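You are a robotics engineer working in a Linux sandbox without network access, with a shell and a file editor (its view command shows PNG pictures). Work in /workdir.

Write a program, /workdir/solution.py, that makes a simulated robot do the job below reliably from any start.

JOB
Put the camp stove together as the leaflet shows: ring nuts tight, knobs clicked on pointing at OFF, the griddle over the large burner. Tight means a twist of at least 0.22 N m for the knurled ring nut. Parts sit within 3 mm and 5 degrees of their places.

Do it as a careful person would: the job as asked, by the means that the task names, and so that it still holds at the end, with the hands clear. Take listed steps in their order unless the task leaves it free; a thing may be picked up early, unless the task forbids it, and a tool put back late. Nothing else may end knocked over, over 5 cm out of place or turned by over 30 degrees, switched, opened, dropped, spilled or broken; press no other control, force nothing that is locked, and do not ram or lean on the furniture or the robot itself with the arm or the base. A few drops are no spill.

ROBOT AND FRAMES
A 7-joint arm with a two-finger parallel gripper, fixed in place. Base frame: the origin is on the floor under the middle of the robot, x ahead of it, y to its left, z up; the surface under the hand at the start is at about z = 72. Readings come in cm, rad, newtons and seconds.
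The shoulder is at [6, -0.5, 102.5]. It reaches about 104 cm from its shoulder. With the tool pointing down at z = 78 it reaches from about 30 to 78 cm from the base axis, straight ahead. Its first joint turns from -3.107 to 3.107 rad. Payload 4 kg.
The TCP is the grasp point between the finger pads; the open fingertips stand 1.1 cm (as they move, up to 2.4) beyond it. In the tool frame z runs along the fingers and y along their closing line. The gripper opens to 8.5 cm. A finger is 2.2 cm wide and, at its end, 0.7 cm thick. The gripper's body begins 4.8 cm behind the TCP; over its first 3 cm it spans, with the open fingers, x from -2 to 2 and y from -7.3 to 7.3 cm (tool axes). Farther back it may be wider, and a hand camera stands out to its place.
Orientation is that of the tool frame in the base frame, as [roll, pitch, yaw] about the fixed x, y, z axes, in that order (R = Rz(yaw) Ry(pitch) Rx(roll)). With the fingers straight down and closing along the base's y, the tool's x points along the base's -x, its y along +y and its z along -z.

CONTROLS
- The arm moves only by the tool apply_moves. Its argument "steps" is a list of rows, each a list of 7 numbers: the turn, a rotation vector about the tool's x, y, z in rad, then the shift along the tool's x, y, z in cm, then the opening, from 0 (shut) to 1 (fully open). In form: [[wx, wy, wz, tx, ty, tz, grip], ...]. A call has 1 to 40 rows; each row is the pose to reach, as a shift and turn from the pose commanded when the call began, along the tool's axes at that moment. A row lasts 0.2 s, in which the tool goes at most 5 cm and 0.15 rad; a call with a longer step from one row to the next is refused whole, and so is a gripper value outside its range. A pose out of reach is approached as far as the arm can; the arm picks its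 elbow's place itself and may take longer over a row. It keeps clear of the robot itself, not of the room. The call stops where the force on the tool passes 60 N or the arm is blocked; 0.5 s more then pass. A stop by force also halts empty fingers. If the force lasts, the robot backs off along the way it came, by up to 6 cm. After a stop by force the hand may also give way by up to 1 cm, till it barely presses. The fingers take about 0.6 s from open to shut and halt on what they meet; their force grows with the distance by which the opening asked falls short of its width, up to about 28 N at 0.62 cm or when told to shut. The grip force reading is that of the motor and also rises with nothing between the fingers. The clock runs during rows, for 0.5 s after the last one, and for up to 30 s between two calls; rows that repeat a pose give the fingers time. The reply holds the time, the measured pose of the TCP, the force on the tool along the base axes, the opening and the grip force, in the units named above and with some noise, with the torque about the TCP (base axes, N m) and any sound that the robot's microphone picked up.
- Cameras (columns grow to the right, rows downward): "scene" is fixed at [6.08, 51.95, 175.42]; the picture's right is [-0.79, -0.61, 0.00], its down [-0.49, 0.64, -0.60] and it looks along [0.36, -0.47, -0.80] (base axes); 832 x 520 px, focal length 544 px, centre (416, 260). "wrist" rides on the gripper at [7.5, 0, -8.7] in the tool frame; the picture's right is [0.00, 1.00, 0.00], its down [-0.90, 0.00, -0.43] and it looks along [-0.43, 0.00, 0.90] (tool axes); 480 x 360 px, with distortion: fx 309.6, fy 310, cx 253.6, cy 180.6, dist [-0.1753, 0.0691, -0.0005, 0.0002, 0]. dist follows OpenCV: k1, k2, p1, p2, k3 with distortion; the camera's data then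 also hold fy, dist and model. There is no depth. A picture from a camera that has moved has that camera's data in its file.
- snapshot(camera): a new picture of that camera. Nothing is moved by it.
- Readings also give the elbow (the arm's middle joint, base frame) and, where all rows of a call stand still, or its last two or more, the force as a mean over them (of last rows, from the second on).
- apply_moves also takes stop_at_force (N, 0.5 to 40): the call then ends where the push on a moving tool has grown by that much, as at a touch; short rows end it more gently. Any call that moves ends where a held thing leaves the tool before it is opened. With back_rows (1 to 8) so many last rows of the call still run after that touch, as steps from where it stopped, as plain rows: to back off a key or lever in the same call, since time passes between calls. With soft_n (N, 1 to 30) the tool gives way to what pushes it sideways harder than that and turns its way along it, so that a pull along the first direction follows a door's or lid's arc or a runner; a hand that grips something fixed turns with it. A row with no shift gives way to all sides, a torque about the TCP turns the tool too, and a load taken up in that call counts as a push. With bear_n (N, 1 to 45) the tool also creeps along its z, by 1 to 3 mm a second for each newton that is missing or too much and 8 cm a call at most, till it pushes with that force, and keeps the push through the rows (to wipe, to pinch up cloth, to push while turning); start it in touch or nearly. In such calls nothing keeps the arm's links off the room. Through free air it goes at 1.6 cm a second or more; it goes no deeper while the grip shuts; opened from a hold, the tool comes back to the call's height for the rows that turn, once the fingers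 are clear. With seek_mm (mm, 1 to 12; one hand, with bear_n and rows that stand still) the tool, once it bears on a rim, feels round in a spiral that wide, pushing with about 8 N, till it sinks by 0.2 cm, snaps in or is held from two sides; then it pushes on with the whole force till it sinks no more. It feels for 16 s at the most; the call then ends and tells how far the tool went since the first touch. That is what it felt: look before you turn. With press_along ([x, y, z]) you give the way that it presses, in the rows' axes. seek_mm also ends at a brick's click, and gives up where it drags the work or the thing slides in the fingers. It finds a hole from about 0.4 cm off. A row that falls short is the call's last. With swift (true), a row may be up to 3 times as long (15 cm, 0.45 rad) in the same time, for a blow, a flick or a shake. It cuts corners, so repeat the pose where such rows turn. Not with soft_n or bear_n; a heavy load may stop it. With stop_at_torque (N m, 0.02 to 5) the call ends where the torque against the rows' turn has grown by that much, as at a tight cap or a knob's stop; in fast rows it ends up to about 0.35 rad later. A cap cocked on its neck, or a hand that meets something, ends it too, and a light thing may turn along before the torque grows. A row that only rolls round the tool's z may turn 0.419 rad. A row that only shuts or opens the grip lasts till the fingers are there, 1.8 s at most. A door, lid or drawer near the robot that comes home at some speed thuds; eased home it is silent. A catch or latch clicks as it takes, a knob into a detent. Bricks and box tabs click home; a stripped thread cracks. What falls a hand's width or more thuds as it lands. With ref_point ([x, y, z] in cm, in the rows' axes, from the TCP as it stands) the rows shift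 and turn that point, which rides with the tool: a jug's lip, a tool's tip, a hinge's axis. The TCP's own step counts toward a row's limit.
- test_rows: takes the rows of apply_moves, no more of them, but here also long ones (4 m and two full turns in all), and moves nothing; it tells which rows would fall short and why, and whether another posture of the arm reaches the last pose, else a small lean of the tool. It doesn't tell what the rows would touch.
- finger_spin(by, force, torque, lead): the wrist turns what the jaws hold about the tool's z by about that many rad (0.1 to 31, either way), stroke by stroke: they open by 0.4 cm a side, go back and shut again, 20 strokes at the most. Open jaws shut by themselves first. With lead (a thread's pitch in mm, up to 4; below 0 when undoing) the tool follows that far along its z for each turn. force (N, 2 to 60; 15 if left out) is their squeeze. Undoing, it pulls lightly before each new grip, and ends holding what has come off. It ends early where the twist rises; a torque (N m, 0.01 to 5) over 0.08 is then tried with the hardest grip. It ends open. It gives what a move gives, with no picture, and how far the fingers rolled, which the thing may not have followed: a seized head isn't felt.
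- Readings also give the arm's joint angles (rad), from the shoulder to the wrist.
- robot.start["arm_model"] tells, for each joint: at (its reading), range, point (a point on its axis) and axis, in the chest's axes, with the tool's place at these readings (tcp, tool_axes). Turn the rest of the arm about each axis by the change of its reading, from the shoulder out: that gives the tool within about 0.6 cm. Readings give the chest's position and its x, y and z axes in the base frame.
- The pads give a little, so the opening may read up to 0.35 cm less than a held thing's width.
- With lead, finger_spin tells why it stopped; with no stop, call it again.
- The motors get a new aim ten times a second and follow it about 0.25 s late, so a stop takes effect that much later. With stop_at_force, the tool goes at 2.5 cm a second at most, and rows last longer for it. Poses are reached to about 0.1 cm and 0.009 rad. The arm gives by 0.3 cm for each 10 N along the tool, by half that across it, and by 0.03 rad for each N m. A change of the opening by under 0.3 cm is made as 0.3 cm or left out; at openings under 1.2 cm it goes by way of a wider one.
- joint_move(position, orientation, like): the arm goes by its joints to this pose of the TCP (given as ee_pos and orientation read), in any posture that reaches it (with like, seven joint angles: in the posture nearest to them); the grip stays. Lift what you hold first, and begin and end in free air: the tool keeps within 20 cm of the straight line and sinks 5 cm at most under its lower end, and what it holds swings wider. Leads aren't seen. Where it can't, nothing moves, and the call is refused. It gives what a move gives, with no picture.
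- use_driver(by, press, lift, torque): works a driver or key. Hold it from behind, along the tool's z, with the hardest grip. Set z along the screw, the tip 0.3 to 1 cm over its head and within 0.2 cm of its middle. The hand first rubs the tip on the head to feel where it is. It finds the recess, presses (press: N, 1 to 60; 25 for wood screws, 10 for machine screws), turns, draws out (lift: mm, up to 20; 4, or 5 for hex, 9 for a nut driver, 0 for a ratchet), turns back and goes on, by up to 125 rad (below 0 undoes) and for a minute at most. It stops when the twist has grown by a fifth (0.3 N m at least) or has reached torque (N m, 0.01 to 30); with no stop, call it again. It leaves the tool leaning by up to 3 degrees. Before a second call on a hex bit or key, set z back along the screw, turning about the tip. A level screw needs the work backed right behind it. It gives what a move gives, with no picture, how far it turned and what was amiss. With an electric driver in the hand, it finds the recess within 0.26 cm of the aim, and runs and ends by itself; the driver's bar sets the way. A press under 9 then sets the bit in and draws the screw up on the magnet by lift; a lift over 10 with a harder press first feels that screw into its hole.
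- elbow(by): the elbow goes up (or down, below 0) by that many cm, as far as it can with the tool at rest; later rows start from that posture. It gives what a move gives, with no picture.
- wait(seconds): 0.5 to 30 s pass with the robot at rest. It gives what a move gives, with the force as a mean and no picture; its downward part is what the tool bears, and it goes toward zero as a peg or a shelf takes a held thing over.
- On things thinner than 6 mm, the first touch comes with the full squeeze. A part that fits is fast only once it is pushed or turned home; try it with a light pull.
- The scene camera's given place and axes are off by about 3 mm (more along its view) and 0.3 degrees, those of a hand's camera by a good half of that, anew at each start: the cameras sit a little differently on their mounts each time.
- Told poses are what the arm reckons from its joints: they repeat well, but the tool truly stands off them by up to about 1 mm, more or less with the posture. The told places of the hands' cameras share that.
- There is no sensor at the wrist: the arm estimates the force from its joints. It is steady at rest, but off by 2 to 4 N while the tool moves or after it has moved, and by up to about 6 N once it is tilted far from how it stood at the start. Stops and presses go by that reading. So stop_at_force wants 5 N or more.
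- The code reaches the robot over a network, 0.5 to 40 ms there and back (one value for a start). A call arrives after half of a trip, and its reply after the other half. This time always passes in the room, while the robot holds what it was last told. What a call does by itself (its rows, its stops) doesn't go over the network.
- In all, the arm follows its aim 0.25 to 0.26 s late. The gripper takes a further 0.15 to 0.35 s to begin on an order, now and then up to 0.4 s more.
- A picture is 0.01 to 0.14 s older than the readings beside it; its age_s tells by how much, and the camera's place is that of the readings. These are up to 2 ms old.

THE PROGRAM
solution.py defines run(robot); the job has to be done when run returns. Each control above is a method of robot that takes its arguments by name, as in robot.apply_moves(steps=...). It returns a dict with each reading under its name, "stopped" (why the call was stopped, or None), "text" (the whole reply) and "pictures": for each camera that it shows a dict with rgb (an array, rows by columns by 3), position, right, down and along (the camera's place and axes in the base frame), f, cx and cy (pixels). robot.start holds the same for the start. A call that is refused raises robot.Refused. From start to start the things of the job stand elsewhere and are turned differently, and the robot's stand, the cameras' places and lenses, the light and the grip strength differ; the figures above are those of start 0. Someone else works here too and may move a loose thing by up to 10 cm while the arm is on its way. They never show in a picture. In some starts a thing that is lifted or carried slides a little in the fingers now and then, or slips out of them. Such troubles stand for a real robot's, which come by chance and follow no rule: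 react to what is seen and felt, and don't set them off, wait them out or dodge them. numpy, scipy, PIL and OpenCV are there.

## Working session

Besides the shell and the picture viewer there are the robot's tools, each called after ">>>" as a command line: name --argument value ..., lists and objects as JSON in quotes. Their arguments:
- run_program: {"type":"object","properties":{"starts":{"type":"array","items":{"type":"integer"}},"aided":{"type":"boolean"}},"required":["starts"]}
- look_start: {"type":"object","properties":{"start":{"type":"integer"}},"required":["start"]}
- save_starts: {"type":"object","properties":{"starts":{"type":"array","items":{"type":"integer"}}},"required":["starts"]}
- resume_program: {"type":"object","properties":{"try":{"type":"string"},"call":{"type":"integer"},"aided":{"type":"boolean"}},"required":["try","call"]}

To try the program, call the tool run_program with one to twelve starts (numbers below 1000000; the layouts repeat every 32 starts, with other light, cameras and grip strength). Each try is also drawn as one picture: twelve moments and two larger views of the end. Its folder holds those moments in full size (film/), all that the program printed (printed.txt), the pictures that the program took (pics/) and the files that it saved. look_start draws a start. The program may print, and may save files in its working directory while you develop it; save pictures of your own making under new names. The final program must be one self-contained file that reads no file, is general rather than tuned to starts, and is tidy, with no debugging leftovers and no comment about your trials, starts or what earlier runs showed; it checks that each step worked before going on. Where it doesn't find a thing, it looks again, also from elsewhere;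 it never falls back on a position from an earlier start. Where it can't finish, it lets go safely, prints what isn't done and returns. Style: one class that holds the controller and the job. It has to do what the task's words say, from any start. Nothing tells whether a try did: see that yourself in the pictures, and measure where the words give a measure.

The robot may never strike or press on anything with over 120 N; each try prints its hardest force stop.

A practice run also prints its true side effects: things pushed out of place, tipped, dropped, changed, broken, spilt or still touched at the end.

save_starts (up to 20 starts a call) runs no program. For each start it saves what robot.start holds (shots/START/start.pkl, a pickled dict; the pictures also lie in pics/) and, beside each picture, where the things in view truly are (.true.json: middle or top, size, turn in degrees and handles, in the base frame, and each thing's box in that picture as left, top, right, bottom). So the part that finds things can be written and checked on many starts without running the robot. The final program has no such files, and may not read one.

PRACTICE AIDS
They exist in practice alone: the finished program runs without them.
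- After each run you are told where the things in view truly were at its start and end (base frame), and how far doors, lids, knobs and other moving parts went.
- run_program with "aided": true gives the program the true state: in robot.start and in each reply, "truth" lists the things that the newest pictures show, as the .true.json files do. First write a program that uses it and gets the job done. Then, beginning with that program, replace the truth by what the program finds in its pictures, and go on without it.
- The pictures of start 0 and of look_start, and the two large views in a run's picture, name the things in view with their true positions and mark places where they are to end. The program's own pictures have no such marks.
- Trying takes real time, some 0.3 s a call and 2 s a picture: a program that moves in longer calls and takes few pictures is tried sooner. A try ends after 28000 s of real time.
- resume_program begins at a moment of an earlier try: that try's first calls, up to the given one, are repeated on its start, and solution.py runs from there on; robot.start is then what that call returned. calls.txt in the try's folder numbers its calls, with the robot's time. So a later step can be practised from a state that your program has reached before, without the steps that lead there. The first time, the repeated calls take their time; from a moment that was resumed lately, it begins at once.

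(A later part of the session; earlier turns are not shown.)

```bash
cd /workdir && cat src/10_geometry.py src/20_outlines.py src/25_hand.py
```

```text
"""Assembles the camp stove in the order of its leaflet.

Lengths are in cm and angles in rad. Poses are 4 x 4 matrices; a part's origin is the middle of its
underside. The stove's origin is the middle of its deck, x toward the small burner, y to the back.
"""
import contextlib
import itertools
import math
from types import SimpleNamespace

import cv2
import numpy as np
from scipy import ndimage
from scipy.spatial.transform import Rotation

PI = math.pi
UP = np.array([0.0, 0.0, 1.0])
TABLE_Z = 72.0


# ------------------------------------------------------------------ poses

def shift(x=0.0, y=0.0, z=0.0):
    pose = np.eye(4)
    pose[:3, 3] = x, y, z
    return pose


def turn(x=0.0, y=0.0, z=0.0):
    pose = np.eye(4)
    pose[:3, :3] = cv2.Rodrigues(np.array([x, y, z], float))[0]
    return pose


def nudge(step):
    return shift(*step[:3]) @ turn(*step[3:])


def nudges(steps):
    poses = np.tile(np.eye(4), (len(steps), 1, 1))
    poses[:, :3, :3], poses[:, :3, 3] = Rotation.from_rotvec(steps[:, 3:]).as_matrix(), steps[:, :3]
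    return poses


def standing(x, y, z, yaw=0.0):
    return shift(x, y, z) @ turn(z=yaw)


def inverse(pose):
    return np.linalg.inv(pose)


def carry(pose, points):
    return points @ pose[:3, :3].T + pose[:3, 3]


def wrap(angle, period=2 * PI):
    return (angle + period / 2) % period - period / 2


def yaw_of(pose):
    return math.atan2(pose[1, 0] - pose[0, 1], pose[0, 0] + pose[1, 1])


def tilt_of(pose):
    return np.arccos(np.clip(pose[..., 2, 2], -1, 1))


def rotvec_of(pose):
    return Rotation.from_matrix(pose[:3, :3]).as_rotvec()


def apart(a, b):
    """Distance of two poses as seen from above."""
    return float(np.hypot(*(a[:2, 3] - b[:2, 3])))


def alike(a, b, distance, angle):
    change = inverse(a) @ b
    return np.linalg.norm(change[:3, 3]) < distance and np.linalg.norm(rotvec_of(change)) < angle


def box_points(x0, x1, y0, y1, z0, z1, count=2):
    """A grid of points that fills a box; with a count of 2, its corners."""
    return np.array(list(itertools.product(*np.linspace((x0, y0, z0), (x1, y1, z1), count).T)))


# ------------------------------------------------------------------ outlines
# An outline has one row for each edge point: its place, the edge's direction, and a direction
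# that must face the camera for the point to be seen.

ABOVE, NEAR, FAR = (0, 1), (1, 0), (-1, 0)


def circle(radius, z, facing=ABOVE, at=(0.0, 0.0)):
    """A level circle; facing is the outward and the upward share of the direction from which it is seen."""
    count = int(np.clip(18 * radius, 16, 64))
    angle = np.arange(count) * 2 * PI / count
    out = np.c_[np.cos(angle), np.sin(angle), np.zeros(count)]
    return np.c_[out * radius + (*at, z), np.cross(UP, out), facing[0] * out + facing[1] * UP]


def turned_outline(profile):
    """The edges of a turned body, seen from any side; its profile runs outward, up and back in."""
    return np.vstack([circle(radius, z, (z1 - z0, r0 - r1)) for (r0, z0), (r1, z1) in zip(profile, profile[1:])
                      for radius, z in ((r0, z0), (r1, z1)) if radius > 0])


def line(start, end, facing=UP, spacing=0.5):
    start, end = np.array(start, float), np.array(end, float)
    length = np.linalg.norm(end - start)
    count = max(2, round(length / spacing))
    share = (np.arange(count)[:, None] + 1) / (count + 1)
    return np.c_[start + share * (end - start), np.tile([*(end - start) / length, *facing], (count, 1))]


def polygon(points, spacing=0.5):
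    return np.vstack([line(a, b, UP, spacing) for a, b in zip(points, points[1:] + points[:1])])


def rectangle(x0, x1, y0, y1, z, spacing=0.5):
    return polygon([(x0, y0, z), (x1, y0, z), (x1, y1, z), (x0, y1, z)], spacing)


def block_outline(half_x, half_y, bottom, top, spacing):
    """The silhouette of a block: top edges on the far sides, bottom edges on the near ones."""
    edges = []
    for out, reach, half in (((1, 0), half_x, half_y), ((-1, 0), half_x, half_y),
                             ((0, 1), half_y, half_x), ((0, -1), half_y, half_x)):
        out = np.array([*out, 0.0])
        along = np.cross(UP, out) * half
        for z, facing in ((top, -out), (bottom, out)):
            middle = out * reach + UP * z
            edges.append(line(middle - along, middle + along, facing, spacing))
    return np.vstack(edges)


def placed(pose, outline):
    axes = pose[:3, :3].T
    return np.c_[carry(pose, outline[:, :3]), outline[:, 3:6] @ axes, outline[:, 6:] @ axes]


def repeated(outline, times):
    return np.vstack([placed(turn(z=2 * PI * k / times), outline) for k in range(times)])


def shield_outline(length):
    half, corner = length / 2, 1.2
    edges = [line((corner - half, y, 10), (half - corner, y, 10)) for y in (-0.11, 0.11)]
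    for x in (-half, half):
        for side in (-1, 1):
            y = 0.11 * side
            edges.append(line((x, y, 2.5), (x, y, 10 - corner), (0, -side, 0)))
    return np.vstack(edges)


def resting_poses(profile, middle):
    """The poses of a turned body that lies on each edge of its profile, its middle over the origin."""
    poses = []
    for (r0, z0), (r1, z1) in zip(profile, profile[1:]):
        pose = turn(y=math.atan2(z1 - z0, r1 - r0))
        poses.append(shift(-(pose @ middle)[0, 3], 0.0, -carry(pose, np.array([r0, 0.0, z0]))[2]) @ pose)
    return poses


def kind_of(name, colour, patch, profile, circles, marks=None, symmetry=0, height=None):
    """Describes a round part.

    patch is the inner radius and the height of its coloured face, and circles are the edges that
    show best while it stands upright; marks show its yaw, and repeat symmetry times in a turn.
    """
    radius, top = np.max(profile, axis=0)
    rounds, middle = np.vstack([circle(*c) for c in circles]), shift(z=top / 2)
    marks = None if marks is None else repeated(marks, symmetry)
    return SimpleNamespace(
        name=name, family=name.split()[-1], colour=colour, radius=radius, height=height or top, patch=patch,
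        middle=middle, rests=resting_poses(profile, middle) if radius < 3 else [np.eye(4)],
        face=circle((radius + patch[0]) / 2, patch[1])[:, :3], body=turned_outline(profile), rounds=rounds,
        marks=marks, symmetry=symmetry, outline=rounds if marks is None else np.vstack([rounds, marks]))


def cup_kind(size, r):
    return kind_of(f'{size} burner cup', 'silver', (0.0, 2.3),
                   [(0.96, 0), (1.42, 0), (r, 1.6), (r, 2.5), (r - 0.25, 2.5)],
                   [(r, 2.5), (r - 0.25, 2.5), (r - 0.43, 1.7, FAR)])


def ring_kind(size, r):
    return kind_of(f'{size} flame ring', 'brass', (r - 0.7, 1.3),
                   [(r - 0.85, 0), (r - 0.55, 0), (r, 0.58), (r, 1.5), (r - 0.66, 1.5)],
                   [(r, 1.5), (r - 0.66, 1.5), (r, 0.6, NEAR)])


def top_kind(size, r):
    return kind_of(f'{size} burner top', 'dark', (0.0, 0.9),
                   [(0, 0), (r - 1.07, 0), (r, 0.55), (r, 1.17), (0, 1.3)], [(r, 1.17, FAR), (r, 0.5, NEAR)])


def shield_kind(size, length):
    return SimpleNamespace(name=f'{size} wind shield', family='shield', radius=length / 2, height=10.0,
                           symmetry=2, outline=shield_outline(length))


BOWL = kind_of('drip bowl', 'silver', (1.2, 1.0), [(2.2, 0), (4.4, 1.4), (4.13, 1.4), (1.16, 0.28)],
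               [(4.4, 1.4), (4.13, 1.4), (1.16, 0.28)])
NUT = kind_of('ring nut', 'brass', (1.05, 0.9), [(1.27, 0), (1.7, 0), (1.7, 1.1), (1.27, 1.1)],
              [(1.7, 1.1), (1.27, 1.1), (1.7, 0.0, NEAR)])
CUPS = cup_kind('large', 2.6), cup_kind('small', 1.9)
RINGS = ring_kind('large', 2.6), ring_kind('small', 1.9)
TOPS = top_kind('large', 2.7), top_kind('small', 2.0)
SUPPORT = kind_of('pan support', 'dark', (4.4, 0.8), [(5.2, 0), (5.2, 1.55), (4.47, 1.55), (4.47, 0)],
                  [(5.2, 1.55, FAR), (4.47, 1.55, NEAR), (5.2, 0.0, NEAR), (4.47, 0.0, FAR)],
                  rectangle(3.1, 5.15, -0.225, 0.225, 6.6, 0.25), 4, 6.6)
KNOB = kind_of('knob', 'red', (0.4, 1.1), [(0.35, 0), (1.6, 0), (1.39, 2.04), (0, 2.04)],
               [(1.39, 2.04, FAR), (1.6, 0.0, NEAR)],
               polygon([(1.2, 0, 2.17), (-0.12, 0.4, 2.17), (-0.12, -0.4, 2.17)], 0.15), 1, 2.17)
GRIDDLE = kind_of('griddle', 'dark', (0.0, 0.5), [(5.7, 0), (5.7, 1.0), (0, 1.0)], [(5.7, 1.0)],
                  rectangle(4.98, 5.38, -1.1, 1.1, 3.6, 0.2), 2, 3.6)
SHORT_SHIELD, LONG_SHIELD = shield_kind('short', 11.0), shield_kind('long', 25.0)
CONTRASTS = {'brass': (1, 0, -1), 'red': (1, -1, 0), 'silver': (-1, 0, 1), 'dark': (-0.5, -0.5, 0)}
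ROUND_KINDS = [BOWL, NUT, *CUPS, *RINGS, *TOPS, SUPPORT, KNOB, GRIDDLE]

DECK_Z = TABLE_Z + 5.0
POSTS = (-7.2, 1.5), (7.2, 1.5)
SPINDLES = (-4.0, -7.7), (4.0, -7.7)
STOVE_BODY = block_outline(14.95, 9.95, -4.9, -0.1, 1.0)
STOVE_POSTS = np.vstack([circle(0.6, 2.9, at=at) for at in POSTS])
STOVE_WASHERS = np.vstack([circle(0.7, 0.3, at=at) for at in SPINDLES])
STOVE_ARROWS = np.vstack([polygon([(x, -5.5, 0), (x + 0.35, -4.54, 0), (x - 0.35, -4.54, 0)], 0.2)
                          for x, _ in SPINDLES])

RACK_SLOTS = ((SHORT_SHIELD, shift(-7.35, -2.1, 1.0)), (SHORT_SHIELD, shift(7.35, -2.1, 1.0)),
              (LONG_SHIELD, shift(0.0, 2.1, 1.0)))
SLOT_DEPTH = 1.8
RACK_BLOCK = block_outline(14.1, 3.6, 0.0, 2.2, 1.0)

LEAFLET_BOARD = shift(z=0.2) @ turn(x=math.radians(60.5))
LEAFLET = placed(LEAFLET_BOARD, rectangle(-20.8, 20.8, 0.0, 30.3, 0.0, 1.0))


# ------------------------------------------------------------------ the hand

FULL_OPENING = 8.5
CAMERA_IN_HAND = np.array([7.5, 0.0, -8.7])
CAMERA_SLANT = math.atan2(0.43, 0.90)


def fingertip(width):
    """How far the fingertips stand beyond the TCP at an opening."""
    return math.sqrt(5.5 ** 2 - ((width - 1.3) / 2) ** 2) - 3.09


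def finger_hulls(width):
    """Convex pieces of both fingers, in the tool frame."""
    tip, gap = fingertip(width), width / 2
    pad = np.vstack([box_points(-1.1, 1.1, gap, gap + 0.75, tip - 0.1, tip),
                     box_points(-1.1, 1.1, gap, gap + 1.45, tip - 4.0, tip - 3.8)])
    knuckle = np.vstack([box_points(-1.4, 1.4, gap + 0.3, gap + 1.7, tip - 4.0, tip - 3.8),
                         box_points(-2.0, 2.0, gap + 0.1, gap + 3.0, tip - 6.2, tip - 5.0)])
    link = np.vstack([box_points(-2.0, 2.0, gap + 0.1, gap + 3.0, tip - 6.2, tip - 5.0),
                      box_points(-2.0, 2.0, 0.6, 6.3 + 0.12 * width, -7.8, -6.5)])
    return [hull * (1, side, 1) for side in (-1, 1) for hull in (pad, knuckle, link)]
```

```bash
cd /workdir && cat src/30_vision.py src/32_strays.py src/35_fixtures.py
```

```text
# ------------------------------------------------------------------ vision

def make_view(picture, mount):
    """A picture with its camera; mount corrects the told place of the camera."""
    told = shift(*picture['position'])
    u, _, vt = np.linalg.svd(np.array([picture['right'], picture['down'], picture['along']], float).T)
    told[:3, :3] = u @ vt
    rgb = cv2.GaussianBlur(np.asarray(picture['rgb'], np.float32), (0, 0), 0.7)
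    clear = np.zeros(rgb.shape[:2], np.float32)
    clear[3:-3, 3:-3] = 1
    return SimpleNamespace(
        rgb=rgb, tone=np.sqrt(rgb / rgb.mean()), clear=clear, fields={}, told=told, pose=told @ mount,
        focal=np.array([picture['f'], picture.get('fy', picture['f'])]),
        centre=np.array([picture['cx'], picture['cy']]) - 0.5, lens=picture.get('dist', (0.0,) * 5))


def project(view, points):
    local = (points - view.pose[:3, 3]) @ view.pose[:3, :3]
    depth = np.maximum(local[..., 2], 0.3 * np.hypot(local[..., 0], local[..., 1]) + 1e-6)
    x, y = local[..., 0] / depth, local[..., 1] / depth
    k1, k2, p1, p2, k3 = view.lens
    r2 = x * x + y * y
    gain = 1 + r2 * (k1 + r2 * (k2 + r2 * k3))
    return np.stack([x * gain + 2 * p1 * x * y + p2 * (r2 + 2 * x * x),
                     y * gain + 2 * p2 * x * y + p1 * (r2 + 2 * y * y)], -1) * view.focal + view.centre


def sample(image, pixels, method=cv2.INTER_LINEAR):
    """Image values at the given pixels; zero outside the picture."""
    grid = np.ascontiguousarray(pixels if pixels.ndim == 3 else pixels[None], np.float32)
    return cv2.remap(image, grid, None, method).reshape(pixels.shape[:-1] + image.shape[2:])


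def copy_of(view):
    return SimpleNamespace(**{**vars(view), 'clear': view.clear.copy(), 'fields': {}})


def blank_out(view, points, grow=5):
    """Marks the part of a view that a convex body hides."""
    hull = cv2.convexHull(project(view, points).round().astype(np.int32))
    cv2.fillConvexPoly(view.clear, hull, 0)
    cv2.polylines(view.clear, [hull], True, 0, grow)


def level_grid(middle, half, cell, z):
    steps = np.arange(-half, half, cell)
    x, y = np.meshgrid(middle[0] + steps, middle[1] + steps)
    return np.stack([x, y, np.full_like(x, z)], -1)


def edge_field(tone, faint=0.012):
    """Edge directions as doubled angles, of nearly unit length wherever an edge is distinct."""
    dx, dy = (cv2.Sobel(tone, cv2.CV_32F, *order, scale=0.125) for order in ((1, 0), (0, 1)))
    xx, yy, xy = (dx * dx).mean(2), (dy * dy).mean(2), (dx * dy).mean(2)
    return np.dstack([xx - yy, 2 * xy]) / (xx + yy + faint ** 2)[..., None]


def image_edges(view, points, directions):
    """The pixels of edge points and the normals of the edges in the picture."""
    pixels = project(view, points)
    along = project(view, points + 0.02 * directions) - pixels
    along /= np.linalg.norm(along, axis=-1, keepdims=True) + 1e-9
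    return pixels, np.stack([along[..., 1], -along[..., 0]], -1)


def agreement(views, outline, poses, blur):
    """For each pose, how well the outline agrees with the edges in the views."""
    axes = poses[:, :3, :3].transpose(0, 2, 1)
    points, directions, facing = (outline[:, k:k + 3] @ axes for k in (0, 3, 6))
    points += poses[:, None, :3, 3]
    score = np.zeros(len(poses))
    for view in views:
        if blur not in view.fields:
            view.fields[blur] = cv2.GaussianBlur(edge_field(view.tone) * view.clear[..., None], (0, 0), blur)
        pixels, normal = image_edges(view, points, directions)
        field = sample(view.fields[blur], pixels)
        nx, ny = normal[..., 0], normal[..., 1]
        seen = ((view.pose[:3, 3] - points) * facing).sum(-1) > 0
        along = field[..., 0] * (nx * nx - ny * ny) + field[..., 1] * 2 * nx * ny
        score += (along * seen).sum(1) / (seen.sum(1) + 1e-9)
    return score


def ranked(views, outline, poses, blur=1.0):
    """The poses, sorted by how well the outline agrees with the edges in the views."""
    poses = np.asarray(poses)
    return poses[np.argsort(-agreement(views, outline, poses, blur))]


def distinct(poses, distance, count):
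    """The first few of the poses that lie apart from each other."""
    chosen = []
    for pose in poses[:300]:
        if len(chosen) < count and all(apart(pose, other) > distance for other in chosen):
            chosen.append(pose)
    return chosen


def poses_around(pose, *spans):
    """A grid of poses; each span is (axis from 0 to 5, half width, step) in the pose's own axes."""
    steps = [np.linspace(-half, half, 2 * round(half / step) + 1) for _, half, step in spans]
    grid = np.zeros((math.prod(map(len, steps)), 6))
    grid[:, [span[0] for span in spans]] = np.stack(np.meshgrid(*steps), -1).reshape(len(grid), -1)
    return pose @ nudges(grid)


def match_edges(view, outline, reach):
    """For the visible points of a placed outline: how far off the picture's edge is, in pixels."""
    points = outline[:, :3]
    pixels, normal = image_edges(view, points, outline[:, 3:6])
    facing = ((view.pose[:3, 3] - points) * outline[:, 6:]).sum(1) > 0
    seen = facing & (sample(view.clear, pixels) > 0.99)
    if not seen.any():
        return None
    points, pixels, normal = points[seen], pixels[seen], normal[seen]
    offsets = np.arange(-reach - 0.75, reach + 0.76, 0.25)
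    across = pixels[:, None] + offsets[:, None] * normal[:, None]
    along = (normal[:, ::-1] * (1, -1))[:, None]
    strips = [sample(view.tone, across + k * along, cv2.INTER_CUBIC) for k in (-1, 0, 1)]
    profile = sum(strips) / 3
    slope = np.sqrt(((profile[:, 4:] - profile[:, :-4]) ** 2).mean(2))
    askew = ((strips[2] - strips[0])[:, 3:-3] ** 2).mean(2)
    left, middle, right, offsets = slope[:, :-2], slope[:, 1:-1], slope[:, 2:], offsets[3:-3]
    peaks = np.where((middle >= left) & (middle > right), middle * np.exp(-(offsets / reach) ** 2), 0)
    pick = np.arange(len(points)), peaks.argmax(1)
    left, middle, right = left[pick], middle[pick], right[pick]
    gap = offsets[pick[1]] + 0.125 * np.clip((left - right) / np.minimum(left - 2 * middle + right, -1e-9), -1, 1)
    pull = np.stack([((project(view, points + 0.01 * axis) - pixels) * normal).sum(1) / 0.01
                     for axis in np.eye(3)], 1)
    return SimpleNamespace(points=points, gap=gap, pull=pull, facing=facing.sum(),
                           trust=(peaks[pick] > 0) * middle ** 2 / (middle ** 2 + askew[pick] + 0.012 ** 2))


def leverage(match, frame):
    """How the matched points move across their edges when they are nudged along a frame's axes."""
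    axes = frame[:3, :3]
    return np.c_[match.pull @ axes, np.cross(match.points - frame[:3, 3], match.pull) @ axes]


def fit(views, outline, pose, spread, reach=3.0, mount_spread=(0,) * 6):
    """Fits an outline to the edges in the views.

    spread gives the doubt about the pose along and about its own axes; mount_spread frees the
    camera's mount in the same way. Returns the pose, the share of the visible outline that lies
    on edges (match), the share of the outline that is visible (seen) and the mount's correction.
    """
    spread = np.array([*spread, *mount_spread], float)
    total, mount = np.zeros(12), np.eye(4)
    views = [SimpleNamespace(**vars(view)) for view in views]
    for width in (reach, reach, (reach + 1.5) / 2, 1.5, 1.5, 1.5, 1.5):
        edges = placed(pose, outline)
        found = [(view, match) for view in views for match in [match_edges(view, edges, width)] if match]
        if not found:
            return SimpleNamespace(pose=pose, match=0.0, seen=0.0, mount=mount)
        rows = np.vstack([np.c_[leverage(match, pose), -leverage(match, view.pose)] for view, match in found])
        rows *= spread
        gap, trust = (np.concatenate([getattr(match, key) for _, match in found]) for key in ('gap', 'trust'))
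        step = np.zeros(12)
        for _ in range(3):
            weight = trust / (1 + ((gap - rows @ step) / (0.35 * width)) ** 2)
            step = np.linalg.solve((rows.T * weight) @ rows + np.eye(12), (rows.T * weight) @ gap - total)
        total += step
        pose, remount = pose @ nudge(step[:6] * spread[:6]), nudge(step[6:] * spread[6:])
        mount = mount @ remount
        for view in views:
            view.pose = view.pose @ remount
    return SimpleNamespace(pose=pose, match=float(np.mean(trust / (1 + (gap / 0.9) ** 4))), mount=mount,
                           seen=len(gap) / sum(match.facing for _, match in found))


def colours_at(view, points):
    pixels = project(view, points)
    return sample(view.rgb, pixels)[sample(view.clear, pixels) > 0.99] + 1


def has_colour(rgb, table, colour):
    """Whether colours, judged against the table's, are of the one named; silver may glare white."""
    red, green, blue = np.moveaxis(rgb / table, -1, 0)
    ruddy, grey = green < 0.65 * red, (blue > red) & (green >= 0.65 * red) & (green < 1.5 * red)
    return {'red': ruddy, 'brass': ~ruddy & (blue < 0.75 * red), 'dark': grey & (green < 0.8),
            'silver': grey & (green > 0.66) | (rgb.min(-1) > max(235, 1.1 * table.min()))}[colour]


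def looks_like(view, kind, pose, table_colour):
    """Whether a part at the pose has its kind's colour, and plain table round it."""
    face = colours_at(view, carry(pose, kind.face))
    rim = placed(pose, circle(kind.radius + 1.5, 0.0, FAR))
    behind = ((view.pose[:3, 3] - rim[:, :3]) * rim[:, 6:]).sum(1) > 0
    around = colours_at(view, rim[:, :3] + behind[:, None] * UP * kind.patch[1])
    if min(len(face), len(around)) < 6:
        return False
    pale = around[around.sum(1) >= np.median(around.sum(1))]
    table = np.median(pale, axis=0)
    plain = np.mean(np.abs(np.log(pale / table)).max(1) < 0.12) >= 0.6
    warmth = np.log(table / table_colour) @ (1, 0, -1)
    return bool(plain and warmth > -0.15 and has_colour(np.median(face, axis=0), table, kind.colour))


def colour_peaks(view, kind, middle, half, cell):
    """Places on the table where a patch of the kind's size and colour stands out."""
    inner, height = kind.patch
    grid = level_grid(middle, half, cell, TABLE_Z + height)
    pixels = project(view, grid)
    clear = (sample(view.clear, pixels) > 0.99).astype(np.float32)
    channel = np.log(sample(view.rgb, pixels) + 8) @ np.float32(CONTRASTS[kind.colour]) * clear
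    size = math.ceil((kind.radius + 1.5) / cell)
    radius = np.hypot(*np.mgrid[-size:size + 1, -size:size + 1]) * cell
    face = (radius >= inner) & (radius <= kind.radius)
    around = ~face & (np.abs(radius - kind.radius) > 0.4) & (radius < kind.radius + 1.5)
    cover, means = 1.0, []
    for zone in (face, around):
        zone = np.float32(zone / zone.sum())
        share = cv2.filter2D(clear, -1, zone)
        means.append(cv2.filter2D(channel, -1, zone) / (share + 1e-6))
        cover = np.minimum(cover, share)
    score = (means[0] - means[1]) * (cover > 0.45)
    peaks = (score == ndimage.maximum_filter(score, size)) & (score > 0.05)
    return grid[peaks][np.argsort(-score[peaks])[:14], :2]


def refine_part(views, kind, pose, slack=0.9):
    """Fits a part that stands upright near the pose, and finds its yaw if it has one."""
    poses = ranked(views, kind.rounds, poses_around(pose, (0, slack, 0.15), (1, slack, 0.15)))
    found = max((fit(views, kind.rounds, start, (1, 1, 0, 0, 0, 0), 2.0)
                 for start in (pose, *distinct(poses, 0.28, 3))), key=lambda found: found.match)
    if kind.symmetry and found.match > 0.4:
        pose = ranked(views, kind.marks, poses_around(found.pose, (5, PI / kind.symmetry, 0.03)))[0]
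        found.pose = fit(views, kind.outline, pose, (1, 1, 0, 0, 0, 0.3), 2.0).pose
    return found


def fit_pointer(view, knob):
    """Fits the pointer on a knob that may have turned a little from its pose."""
    poses = poses_around(knob, (0, 0.32, 0.08), (1, 0.32, 0.08), (5, 0.6, 0.05))
    return fit([view], KNOB.marks, ranked([view], KNOB.marks, poses, 1.5)[0], (0.3, 0.3, 0, 0, 0, 0.2))


def spot_parts(view, table_colour):
    """The round parts that a view may show on the table; a place may get several kinds.

    Those that are not upright have the kind's colour but not its outline.
    """
    eye, gaze = view.pose[:3, 3], view.pose[:3, 2]
    distance = (eye[2] - TABLE_Z) / max(-gaze[2], 0.5)
    parts = []
    for kind in ROUND_KINDS:
        for x, y in colour_peaks(view, kind, eye + gaze * distance, min(distance, 60.0), 0.3):
            if looks_like(view, kind, shift(x, y, TABLE_Z), table_colour):
                found = refine_part([view], kind, shift(x, y, TABLE_Z))
                upright = found.match > 0.45 and found.seen > 0.7 and looks_like(view, kind, found.pose, table_colour)
                weight = found.match ** 2 * found.seen * 50 / np.linalg.norm(found.pose[:3, 3] - eye)
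                parts.append(SimpleNamespace(kind=kind, pose=found.pose, match=found.match, upright=upright,
                                             weight=weight))
    return parts


def colour_share(views, masks, points, poses):
    """For each pose, the share of the visible points that lies on the masks; small if few are visible."""
    points = points @ poses[:, :3, :3].transpose(0, 2, 1) + poses[:, None, :3, 3]
    totals = sum(sample(np.dstack([mask * view.clear, view.clear]), project(view, points)).mean(1)
                 for view, mask in zip(views, masks))
    return totals[:, 0] / np.maximum(totals[:, 1], 1.7)


def varied(poses, count, distance, angle):
    """The first few of the poses that differ from each other in their place or their axis."""
    chosen = []
    while len(poses) and len(chosen) < count:
        chosen.append(poses[0])
        change = np.linalg.norm(poses[:, :3, 2:] - poses[0, :3, 2:], axis=1)
        poses = poses[(change > (angle, distance)).any(1)]
    return np.array(chosen).reshape(-1, 4, 4)


def likely_poses(views, masks, kind, place):
    """Poses of a part's middle that suit the masks and the edges, from a narrowing random search."""
    rng, small = np.random.default_rng(0), kind.radius < 3
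    body, face = placed(inverse(kind.middle), kind.body), carry(inverse(kind.middle), kind.face[::len(kind.face) // 8])
    shell = body[::3, :4] * (1, 1, 1, 0)

    def support(poses, blur):
        share = colour_share(views, [cv2.dilate(mask, np.ones((2 * blur - 1,) * 2)) for mask in masks], face, poses)
        return share * (small or tilt_of(poses) < 0.7) * (lowest(poses, shell) > TABLE_Z - 0.6)

    pool = []
    for _ in range(12):
        places = rng.normal(place[:2], 7.0 if small else 3.5, (25000, 2))
        poses = nudges(np.c_[places, np.zeros(25000), rng.normal(0, 1.3 if small else 0.25, (25000, 3)) * (1, 1, 0)])
        poses[:, 2, 3] = TABLE_Z + 12 * rng.random(25000) ** 2 - lowest(poses, shell)
        pool.append(poses[support(poses, 5) > rng.uniform(0.4, 0.9, 25000)])
    poses = np.concatenate(pool)[:25000]
    for blur, spread in ((4, 0.0), (3, 0.45), (2, 0.3), (2, 0.2), (1, 0.12)):
        if len(poses):
            if spread:
                steps = rng.normal(0, spread, (len(poses) * 40, 6)) * (1, 1, 1, *[1.2 / kind.radius] * 2, 0)
                poses = np.concatenate([poses, np.repeat(poses, 40, axis=0) @ nudges(steps)])
            score = agreement(views, body[::len(body) // 50], poses, blur) * support(poses, blur) ** 2
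            poses = varied(poses[np.argsort(-score)[:np.sum(score > 0)]], 250, 0.8, 0.45)
    return poses


def fit_tumbled(views, kind, pose):
    """Fits a part near a pose, whichever way its axis points."""
    found = fit(views, placed(inverse(kind.middle), kind.body), pose @ kind.middle, (0.4, 0.4, 0.4, 0.15, 0.15, 0))
    found.pose = found.pose @ inverse(kind.middle)
    return found


def fit_resting(views, kind, rest, place):
    """Fits a part that lies in a resting posture with its middle over a place on the floor."""
    outline, headed = placed(rest, kind.body), abs(rest[2, 2]) < 0.99
    poses = poses_around(shift(*place), (0, 0.9, 0.3), (1, 0.9, 0.3), (5, PI * headed, PI / 12))
    found = fit(views, outline, ranked(views, outline[::2], poses, 2)[0], (0.5, 0.5, 0, 0, 0, 0.2 * headed))
    found.pose, found.match = found.pose @ rest, found.match + 0.04
    return found


def hunt(views, kind, place, table_colour, stove, others):
    """Fits for a fallen part near a place, in any posture and at any height; others are known to be there too."""
    masks = [np.float32(has_colour(view.rgb + 1, table_colour * (1, 1, 1.08), kind.colour)) for view in views]
    rivals = [other for other in others if other.kind.family != 'shield' and other.kind.colour == kind.colour]
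    unexplained = [SimpleNamespace(**{**vars(view), 'clear': np.ones_like(view.clear)}) for view in views]
    for view, other in itertools.product(unexplained, rivals):
        blank_out(view, carry(other.pose, other.kind.body[:, :3]))
    weighted = [mask * (0.7 + 0.3 * view.clear) for mask, view in zip(masks, unexplained)]
    poses = likely_poses(views, weighted, kind, place)
    fits = []
    for spot in distinct(poses, 1.3 * kind.radius, 3):
        here = [pose for pose in poses if apart(pose, spot) < kind.radius][:6]
        here += [spot @ turn(x=PI) @ shift(z=z) for z in (-0.35, 0.0, 0.35) if kind.radius < 3]
        fits += [fit_tumbled(views, kind, pose @ inverse(kind.middle)) for pose in here]
        floor = DECK_Z if spot[2, 3] > DECK_Z - 1 else TABLE_Z
        fits += [fit_resting(views, kind, rest, (*spot[:2, 3], floor)) for rest in kind.rests]
    masks = [cv2.dilate(mask, np.ones((3, 3))) for mask in masks]
    for found in fits:
        found.place = (found.pose @ kind.middle)[:3, 3]
        gaps = [np.linalg.norm(found.place - (other.pose @ other.kind.middle)[:3, 3]) for other in rivals]
        points = carry(found.pose, kind.body[:, :3])
        floors = np.where(box_distance(points, stove, (15, 10)) < -0.5, DECK_Z - 0.5, TABLE_Z - 0.3)
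        possible = min(gaps, default=9) > 1 and np.all(points[:, 2] > floors)
        found.match *= colour_share(views, masks, kind.face, found.pose[None])[0] * possible
    return fits


GREENNESS = np.float32([-2, 1, 1])


def make_mosaic(views, z=TABLE_Z + 3, cell=0.5):
    """The logarithm of the colours round the robot as seen from above, the steepest view counting most."""
    grid = level_grid((36.0, 0.0), 100.0, cell, z)
    total, weights = 0.0, 0.0
    for view in views:
        pixels, rays = project(view, grid), view.pose[:3, 3] - grid
        weight = (sample(view.clear, pixels) > 0.99) * (rays[..., 2] / np.linalg.norm(rays, axis=2)) ** 8
        total, weights = total + np.log(sample(view.rgb, pixels) + 8) * weight[..., None], weights + weight
    colour = np.float32(total / (weights[..., None] + 1e-12))
    green, known = colour @ GREENNESS, weights > 0
    return SimpleNamespace(grid=grid, cell=cell, colour=colour, known=known, green=green - np.median(green[known]))


def greener(mosaic, colour):
    """How much greener than a colour each place of a mosaic is."""
    return (mosaic.colour - np.log(colour + 8)) @ GREENNESS


def box_distance(points, pose, half):
    """Signed distance of points from a box about a pose; with two half sizes, as seen from above."""
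    beyond = np.abs(carry(inverse(pose), points)[..., :len(half)]) - half
    return np.linalg.norm(np.maximum(beyond, 0), axis=-1) + np.minimum(beyond.max(-1), 0)


def find_patch(mosaic, channel, half):
    """The pose on the table, good to half a turn, of the rectangle that stands out most in a channel."""
    offsets = level_grid((0, 0), math.ceil(np.hypot(*half) + 4), mosaic.cell, 0.0)
    best = -np.inf, None
    for yaw in np.arange(0, PI, PI / 24):
        distance = box_distance(offsets, turn(z=yaw), half)
        patch, around = distance < 0, (distance > 0.5) & (distance < 4)
        kernel = np.float32(patch / patch.sum() - 0.6 * around / around.sum())
        score = cv2.filter2D(np.float32(channel * mosaic.known), -1, kernel, borderType=cv2.BORDER_CONSTANT)
        if score.max() > best[0]:
            best = score.max(), standing(*mosaic.grid.reshape(-1, 3)[score.argmax(), :2], TABLE_Z, yaw)
    return best[1]


def find_table(mosaic, stove):
    """The table's convex outline, from the colour that surrounds the stove, and that colour."""
    distance = box_distance(mosaic.grid, stove, (15, 10))
    around = mosaic.known & (distance > 3) & (distance < 14)
    light = mosaic.colour.mean(2)
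    around &= light > np.median(light[around])
    offset = mosaic.colour - np.median(mosaic.colour[around], axis=0)
    alike = mosaic.known & (np.ptp(offset, axis=2) < 0.08) & (np.abs(offset[..., 1]) < 0.35)
    labels, _ = ndimage.label(ndimage.binary_opening(alike, iterations=3))
    touching = np.bincount(labels[around], minlength=labels.max() + 1) > 40
    touching[0] = False
    hull = cv2.convexHull(np.float32(mosaic.grid[touching[labels], :2]))
    return hull, np.exp(np.median(mosaic.colour[around], axis=0)) - 8


def inside(hull, points):
    """How far points lie inside a convex outline."""
    corner = hull[:, 0].astype(float)
    side = np.roll(corner, -1, axis=0) - corner
    inward = side[:, ::-1] * (-1, 1) / np.linalg.norm(side, axis=1, keepdims=True)
    return (points[..., :2] @ inward.T - (corner * inward).sum(1)).min(-1)


def lock_on(views, outline, guesses, slack, slack_yaw):
    """Fits a big standing thing that lies within the slack of one of the guessed poses."""
    coarse = (0, slack[0], 0.7), (1, slack[1], 0.5), (5, slack_yaw, 0.035)
    fine = (0, 0.6, 0.3), (1, 0.4, 0.2), (5, 0.03, 0.015)
    results = []
    for guess in guesses:
        poses = ranked(views, outline[::max(1, len(outline) // 110)], poses_around(guess, *coarse), 2.0)
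        for pose in distinct(poses, 1.2, 4):
            pose = ranked(views, outline, poses_around(pose, *fine))[0]
            results.append(fit(views, outline, pose, (1, 1, 0, 0, 0, 0.1)))
    return max(results, key=lambda found: found.match * math.sqrt(found.seen))


def both_ways(pose, before=None):
    """A pose and its half turn; if the thing's pose before is known, only the one that points that way."""
    return [way for way in (pose, pose @ turn(z=PI)) if before is None or way[:3, 0] @ before[:3, 0] > 0]


def facing_views(views, pose, count=3):
    """The views that have the pose nearest to their middle."""
    def off_centre(view):
        ray = pose[:3, 3] - view.pose[:3, 3]
        return -(ray @ view.pose[:3, 2]) / np.linalg.norm(ray)
    return sorted(views, key=off_centre)[:count]
```

```bash
cd /workdir && cat src/40_space.py src/45_steps.py
```

```text
# ------------------------------------------------------------------ reach and paths

SHOULDER = np.array([6.0, 0.0, 102.5])
UPPER_ARM, FOREARM, WRIST_TO_TCP = 42.08, 31.43, 30.95
LONGEST_SPAN, MOST_BEND, MOST_ROLL = 72.3, 1.95, 2.45


def tool_pose(yaw, pitch=0.0, lean=0.0):
    """Fingers down, the camera's side toward yaw; pitch swings the tips to that side, lean across it."""
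    return turn(z=yaw) @ turn(y=-pitch) @ turn(x=PI + lean)


def camera_pose(distance, slant, bearing, spin=0.0):
    """The tool pose whose camera looks at the origin, slanted toward a bearing and spun about its gaze."""
    eye = turn(z=bearing) @ turn(y=slant) @ turn(z=spin) @ shift(z=distance)
    return eye @ tool_pose(0.0, CAMERA_SLANT) @ shift(*-CAMERA_IN_HAND)


def azimuth_of(points):
    return np.arctan2(points[..., 1] - SHOULDER[1], points[..., 0] - SHOULDER[0])


def around_arm(radius, azimuth, z):
    return np.array([SHOULDER[0] + radius * math.cos(azimuth), SHOULDER[1] + radius * math.sin(azimuth), z])


def wrist_of(poses):
    """The wrist's place relative to the shoulder."""
    return poses[..., :3, 3] - WRIST_TO_TCP * poses[..., :3, 2] - SHOULDER


def roll_of(poses):
    """The tool's yaw relative to the direction in which the arm reaches out."""
    yaw = np.arctan2(poses[..., 1, 0] + poses[..., 0, 1], poses[..., 0, 0] - poses[..., 1, 1])
    return wrap(yaw - azimuth_of(poses[..., :3, 3]))


def reach_margin(poses):
    """Roughly how many cm the tool poses lie inside the arm's reach."""
    wrist = wrist_of(poses)
    span, outward = np.linalg.norm(wrist, axis=-1), np.hypot(wrist[..., 0], wrist[..., 1])
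    fold = np.clip((FOREARM ** 2 + span ** 2 - UPPER_ARM ** 2) / (2 * FOREARM * span), -1, 1)
    rise = np.arctan2(wrist[..., 2], outward) - np.arccos(fold)
    axis = poses[..., :3, 2]
    ahead = (wrist[..., :2] * axis[..., :2]).sum(-1) / outward
    aside = np.abs(wrist[..., 0] * axis[..., 1] - wrist[..., 1] * axis[..., 0]) / outward
    along = np.cos(rise) * ahead + np.sin(rise) * axis[..., 2]
    inward = np.sin(rise) * ahead - np.cos(rise) * axis[..., 2]
    return np.min([LONGEST_SPAN - span, span - 25.0, outward - 14.0,
                   20 * (MOST_BEND - np.arccos(np.clip(along, -1, 1))),
                   20 * (inward + 0.05 - np.minimum(1.5 * aside, 0.3)),
                   10 * (MOST_ROLL - np.abs(roll_of(poses)))], axis=0)


def within_reach(poses):
    """The poses, drawn in toward the arm where they lie too far out."""
    poses, wrist = np.array(poses), wrist_of(poses)
    outward = np.hypot(wrist[..., 0], wrist[..., 1])
    excess = np.maximum(outward - np.sqrt(np.maximum(LONGEST_SPAN ** 2 - wrist[..., 2] ** 2, 0)), 0)
    poses[..., :2, 3] -= wrist[..., :2] * (excess / outward)[..., None]
    return poses


def to_polar(pose):
    """Radius, azimuth, height and roll of a tool pose, and its lean about two axes."""
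    place, roll = pose[:3, 3], roll_of(pose)
    lean = rotvec_of(turn(z=-roll - azimuth_of(place)) @ pose @ turn(x=PI))
    return np.array([np.hypot(*(place - SHOULDER)[:2]), azimuth_of(place), place[2], roll, *lean[:2]])


def swing(start, end):
    """The path between two polar poses, as a function of shares from 0 to 1."""
    def path(shares):
        return within_reach(np.array([
            standing(*around_arm(radius, azimuth, z), azimuth + roll) @ turn(lean_x, lean_y) @ turn(x=PI)
            for radius, azimuth, z, roll, lean_x, lean_y in start + np.outer(shares, end - start)]))
    return path


def straight(start, end):
    """The straight path between two poses, as a function of shares from 0 to 1."""
    move = inverse(start) @ end
    step = np.r_[move[:3, 3], rotvec_of(move)]
    return lambda shares: np.array([start @ nudge(share * step) for share in shares])


def paced(path, stride):
    """Poses along a path, one for each row of a move, with a gentle start and stop."""
    shares = np.linspace(0, 1, 41)
    poses = path(shares)
    moves = inverse(poses[:-1]) @ poses[1:]
    rows = np.maximum(np.linalg.norm(moves[:, :3, 3], axis=1) / stride,
                      Rotation.from_matrix(moves[:, :3, :3]).magnitude() / 0.135)
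    rows = np.r_[0, np.cumsum(rows + 1e-9)]
    speeds = np.zeros(0)
    while speeds.sum() < rows[-1]:
        count = np.arange(len(speeds) + 1) + 1
        speeds = np.minimum(np.minimum(count, count[::-1]) / 3, 1)
    return path(np.interp(np.cumsum(speeds) / speeds.sum() * rows[-1], rows, shares))


# ------------------------------------------------------------------ clearance
# Obstacles are boxes and tubes; the hand and what it holds are sets of spheres.

def box(pose, half_x, half_y, bottom, top):
    return SimpleNamespace(pose=pose @ shift(z=(bottom + top) / 2), half=(half_x, half_y, (top - bottom) / 2))


def tube(pose, outer, top, inner=None):
    """An upright tube; without an inner radius it is solid."""
    middle = 0.0 if inner is None else (inner + outer) / 2
    return SimpleNamespace(pose=pose @ shift(z=top / 2), middle=middle, half=(outer - middle, top / 2))


def solids_of(kind, pose):
    if kind.family == 'shield':
        return [box(pose, kind.radius, 0.4, 0.0, kind.height)]
    if kind is BOWL:
        return [tube(pose, kind.radius, kind.height, 3.7), tube(pose, 3.8, 0.3)]
    if kind is SUPPORT:
        prongs = [box(pose @ turn(z=k * PI / 2) @ shift(4.15), 1.05, 0.25, 0.0, kind.height) for k in range(4)]
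        return [tube(pose, kind.radius, 1.55, 4.45), *prongs]
    if kind is GRIDDLE:
        ears = [box(pose @ shift(x), 0.3, 1.6, 0.0, kind.height) for x in (-5.2, 5.2)]
        return [tube(pose, kind.radius, 1.1), *ears]
    return [tube(pose, kind.radius, kind.height)]


def deck_solids(stove):
    """The shield channels and the spindles."""
    return [box(stove @ shift(y=8.7), 13.1, 0.7, 0.0, 1.8),
            *(box(stove @ shift(x, 1.9), 0.7, 6.1, 0.0, 1.8) for x in (-14.0, 14.0)),
            *(tube(stove @ shift(*at), 0.7, 1.4) for at in SPINDLES)]


def near(solids, pose):
    """The solids that a hand working at the pose could touch."""
    return [solid for solid in solids if apart(solid.pose, pose) < 30 + max(solid.half)]


def overlap(part, other):
    return apart(part.pose, other.pose) < 0.7 * (part.kind.radius + other.kind.radius)


def hand_spheres(width):
    """Rows of x, y, z and radius in the tool frame."""
    tip, gap = fingertip(width), width / 2
    half = []
    for depth in (0.4, 1.1, 1.9, 2.7, 3.5):
        radius = 0.38 + 0.09 * depth
        half += [(side * (1.1 - radius), gap + radius, tip - depth, radius) for side in (-1, 0, 1)]
    fold = 0.8 - 0.094 * width
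    knuckle = np.array([gap + 2.1, tip - 6.0])
    crank = np.array([2.7 + 3.15 * math.cos(fold), -9.2 + 3.15 * math.sin(fold)])
    for x in (-0.6, 0.6):
        half += [(x, gap + 1.3, tip - 4.6, 1.0), (x, *knuckle, 1.35), (x, 1.6, -6.4, 1.5)]
    half += [(0, *crank, 1.6), (0, *(knuckle + crank) / 2, 1.7), (0, 3.6, -6.4, 1.9),
             (0, 2.4, -8.6, 2.2), (0, 0.6, -11.0, 3.4), (5.7, 2.3, -16.3, 3.8),
             *((x, y, -8.8, 0.55) for x, y in ((-4.85, 0.4), (-4.85, 1.15), (-4.0, 1.15), (-3.1, 1.15))),
             *((-4.3, 0.6, z, 1.2) for z in (-9.7, -11.0, -12.3, -13.6))]
    middle = [(8.3, 0, -10.0, 2.8), (0, 0, -14.0, 4.2), *((0, 0, z, 4.9) for z in (-18, -21.5, -25, -28.5, -32))]
    return np.vstack([half, np.array(half) * (1, -1, 1, 1), middle])


def part_spheres(kind, pose):
    """Points all over a part at a pose, as spheres of no size."""
    if kind.family == 'shield':
        points = np.outer(np.linspace(-kind.radius, kind.radius, 17), (1, 0, 0))
    else:
        inner = [circle(kind.radius * share, 0.0)[::4, :3] for share in (0.1, 0.5)]
        points = np.vstack([np.unique(kind.body[:, :3], axis=0)[::2], *inner])
    return np.c_[carry(pose, points), np.zeros(len(points))]


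def clearance(poses, spheres, solids):
    """For each tool pose, the least distance of the spheres from the solids, up to 5 cm."""
    points = spheres[:, :3] @ np.swapaxes(poses[..., :3, :3], -1, -2) + poses[..., None, :3, 3]
    least = np.full(poses.shape[:-2], 5.0)
    for solid in solids:
        local = np.abs(carry(inverse(solid.pose), points))
        if len(solid.half) == 2:
            local = np.stack([np.abs(np.hypot(local[..., 0], local[..., 1]) - solid.middle), local[..., 2]], -1)
        beyond = local - solid.half
        distance = np.linalg.norm(np.maximum(beyond, 0), axis=-1) + np.minimum(beyond.max(-1), 0)
        least = np.minimum(least, (distance - spheres[:, 3]).min(-1))
    return least


def backed(poses, distances):
    """Each tool pose drawn back along its own axis by each of the distances."""
    return within_reach(poses[..., None, :, :] @ np.array([shift(z=-d) for d in distances]))


def lifted(poses, heights):
    """Each tool pose raised by each of the heights."""
    return within_reach(np.array([shift(z=h) for h in heights]) @ poses[..., None, :, :])


def lowest(poses, spheres):
    """For each tool pose, the height of the spheres' lowest point."""
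    return (poses[..., 2, :3] @ spheres[:, :3].T - spheres[:, 3]).min(-1) + poses[..., 2, 3]


def pose_costs(poses, opening, solids, floor):
    """How awkward it is to reach, and to leave, each tool pose; infinite where it can't be done."""
    margin, hand = reach_margin(poses), hand_spheres(opening)
    costs = np.full(len(poses), np.inf)
    usable = (margin >= 0) & (lowest(poses, hand) > floor)
    if usable.any():
        ways = np.concatenate([backed(poses[usable], (0, 1.5, 3.5, 6, 9)), lifted(poses[usable], (3, 7, 11))], 1)
        room = clearance(ways, hand, solids).min(1)
        costs[usable] = np.where(room > 0.25, 3 * np.maximum(1.6 - room, 0) ** 2, np.inf)
    return costs + 0.05 * np.maximum(3 - margin, 0) ** 2 + 0.05 * roll_of(poses) ** 2


# ------------------------------------------------------------------ grasps and steps

ALL_YAWS = np.arange(24) * PI / 12
LOWEST_TIP = 0.17
NUT_TRAVEL = 0.9
BOWL_SLOPE = math.radians(21.5)
PITCHES = np.radians((0, -16, -8, 8, 15, 21, 26, 31, 36, 42))
# For the parts that are held across: the height to which the pads reach down, and the middle of the wall.
WALLS = {'nut': (0.33, 0.55), 'cup': (1.4, 1.9), 'ring': (0.65, 1.05), 'top': (0.55, 0.85), 'knob': (0.7, 1.1)}


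def grasp_of(pinch, depth, width, opening, yaw, pitch=0.0, lean=0.0, slide=0.0):
    """A grasp whose pads meet at a point of the part, their tips reaching by depth beyond it."""
    pose = shift(*pinch) @ tool_pose(yaw, pitch, lean) @ shift(slide, 0.0, depth - fingertip(width))
    return SimpleNamespace(pose=pose, held=inverse(pose), width=width, opening=opening, cost=2.5 * abs(pitch))


def tip_grasp(pinch, spare, width, opening, yaw, pitch):
    """A grasp whose fingertips end at a point of the part, their lower corners at most spare below it."""
    slide = max(1.1 - spare / (abs(math.sin(pitch)) + 1e-6), 0.0)
    return grasp_of(pinch, 0.0, width, opening, yaw, pitch, slide=math.copysign(slide, pitch))


def rim_grasps():
    """Pinches of a drip bowl's sloping wall; pads that lean otherwise than the wall tip the bowl into line."""
    grasps = []
    for yaw, side, pitch, excess in itertools.product(
            np.arange(48) * PI / 24, (-1, 1), np.radians((0, -6, 6, 12, 18, 24, 30)), (0.0, 0.11, -0.11, -0.2)):
        pinch = carry(turn(z=yaw), np.array([1.1 * math.sin(pitch), side * 4.04, 1.02 + abs(math.sin(pitch))]))
        grasp = grasp_of(pinch, 0.5, 0.35, 1.3, yaw, pitch, -side * (BOWL_SLOPE + excess))
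        grasp.held = grasp_of(pinch, 0.5, 0.35, 1.3, yaw, pitch, -side * BOWL_SLOPE).held
        grasp.cost += 4 * abs(pitch) + 15 * abs(excess)
        grasps.append(grasp)
    return grasps


def shield_grasps(kind):
    """Pinches of a shield's top edge; pads that lean tip the shield about its foot, into line."""
    opening, most = (3.0, 4) if kind is SHORT_SHIELD else (4.4, 8)
    grasps = []
    for yaw, lean in itertools.product((0, PI), np.radians(np.arange(-most, most + 1))):
        grasp = grasp_of((0.0, 0.0, 8.7), 0.9, 0.22, opening, yaw)
        grasp.pose = shift(z=1.0) @ turn(x=lean) @ shift(z=-1.0) @ grasp.pose
        grasp.cost = 30 * abs(lean)
        grasps.append(grasp)
    return grasps


def prong_grasps():
    """Pinches of a pan support's prong: across its head, or by its flat sides, between which it sags."""
    grasps = []
    for yaw, pitch in itertools.product(ALL_YAWS[::6], np.radians(np.arange(-8, 57, 4))):
        pinch = carry(turn(z=yaw), np.array([-4.13, 0.0, 5.9]))
        grasps += [tip_grasp(pinch, 0.1, 2.05, 3.4, yaw + side, pitch) for side in (-PI / 2, PI / 2)]
        for skew in np.radians((0, -10, 10, -20, 20)):
            grasp = grasp_of(pinch - 0.4 * UP, 0.0, 0.45, 3.4, yaw + skew, pitch)
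            grasp.held = grasp_of(pinch - 0.4 * UP, 0.0, 0.45, 3.4, yaw, pitch).held
            grasp.cost += 2.0 + 5 * abs(skew)
            grasps.append(grasp)
    return grasps


def ear_grasps():
    """Pinches of the griddle's ears."""
    return [grasp_of((x, 0.0, 1.25 + 1.1 * abs(math.sin(pitch))), 0.0, 0.4, 2.0, yaw, pitch)
            for x in (-5.18, 5.18) for yaw in (-PI / 2, PI / 2) for pitch in PITCHES]


def wall_grasps(kind, tilt):
    """Grasps across the round wall of a small part in any posture; one on its side also offers its faces."""
    low, middle = WALLS[kind.family]
    width, opening = 2.92 if kind is KNOB else 2 * kind.radius, 2 * kind.radius + 1.4
    if 0.7 < tilt < PI - 0.7:
        by_faces = [grasp_of((0.0, 0.0, kind.height / 2), 0.7, kind.height, opening, yaw, 0.0, lean)
                    for yaw in ALL_YAWS for lean in (-PI / 2, PI / 2)]
        for grasp in by_faces:
            grasp.cost = 12.0
        return by_faces + [grasp_of((0.0, 0.0, middle), 0.7, width, opening, yaw, pitch)
                           for yaw in ALL_YAWS for pitch in np.radians(np.arange(-120, 121, 8))]
    frame, pitches = np.eye(4), PITCHES
    if tilt > PI / 2:
        frame, pitches, low = shift(z=kind.height) @ turn(x=PI), np.radians(np.arange(-48, 81, 4)), 0.33
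    grasps = []
    for yaw, pitch in itertools.product(ALL_YAWS, pitches):
        grasp = tip_grasp((0.0, 0.0, low), low - LOWEST_TIP, width, opening, yaw, pitch)
        grasp.pose = frame @ grasp.pose
        grasp.held, grasp.cost = inverse(grasp.pose), 2.5 * (PI - tilt_of(grasp.pose))
        grasps.append(grasp)
    return grasps


def grasps_for(part):
    """All the ways to hold a part, as tool poses in its frame."""
    if part.kind.family in WALLS:
        return wall_grasps(part.kind, tilt_of(part.pose))
    if part.kind.family == 'shield':
        return shield_grasps(part.kind)
    return {'bowl': rim_grasps, 'support': prong_grasps, 'griddle': ear_grasps}[part.kind.family]()


def step_of(kind, at, height, hover, guide=None, yaws=ALL_YAWS, force=6.0, slack=0.3, play=0.0):
    """One part's place on the stove.

    It is lowered from hover cm above that place till it presses with the force, and has gone in
    if that is within slack; guide is the outline, about the deck under it, of what it goes onto.
    Where that stands off its own place, the part is set nearer to the right place by the play.
    """
    return SimpleNamespace(kind=kind, seat=shift(*at, height), hover=hover, yaws=yaws, force=force, slack=slack,
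                           play=play, guide=None if guide is None else placed(shift(z=-height), guide))


def leaflet_steps():
    post, washer = circle(0.6, 2.9), circle(0.7, 0.3)
    burners = list(zip(POSTS, CUPS, RINGS, TOPS))
    crosswise, slotted = [-PI / 2, PI / 2], {'force': 12.0, 'slack': SLOT_DEPTH - 0.5}
    return [
        *(step_of(BOWL, at, 0.0, 3.6, post) for at in POSTS),
        *(step_of(NUT, at, 0.3, 3.3, post, slack=NUT_TRAVEL + 0.3) for at in POSTS),
        *(step_of(cup, at, 1.55, 2.2, post) for at, cup, _, _ in burners),
        *(step_of(ring, at, 3.45, 1.6, placed(shift(z=1.55), cup.rounds), play=0.07) for at, cup, ring, _ in burners),
        *(step_of(top, at, 4.38, 1.6, placed(shift(z=3.45), ring.rounds), play=0.07) for at, _, ring, top in burners),
        *(step_of(SUPPORT, at, 0.0, 3.0, BOWL.rounds, ALL_YAWS[3::6]) for at in POSTS),
        *(step_of(KNOB, at, 0.3, 2.0, washer, [PI / 2], slack=0.85) for at in SPINDLES),
        step_of(GRIDDLE, POSTS[0], 5.9, 1.8, None, crosswise),
        *(step_of(SHORT_SHIELD, (x, 1.9), 0.0, 2.7, None, crosswise, **slotted) for x in (-14.0, 14.0)),
        step_of(LONG_SHIELD, (0.0, 8.7), 0.0, 2.7, None, [0.0, PI], **slotted)]
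```

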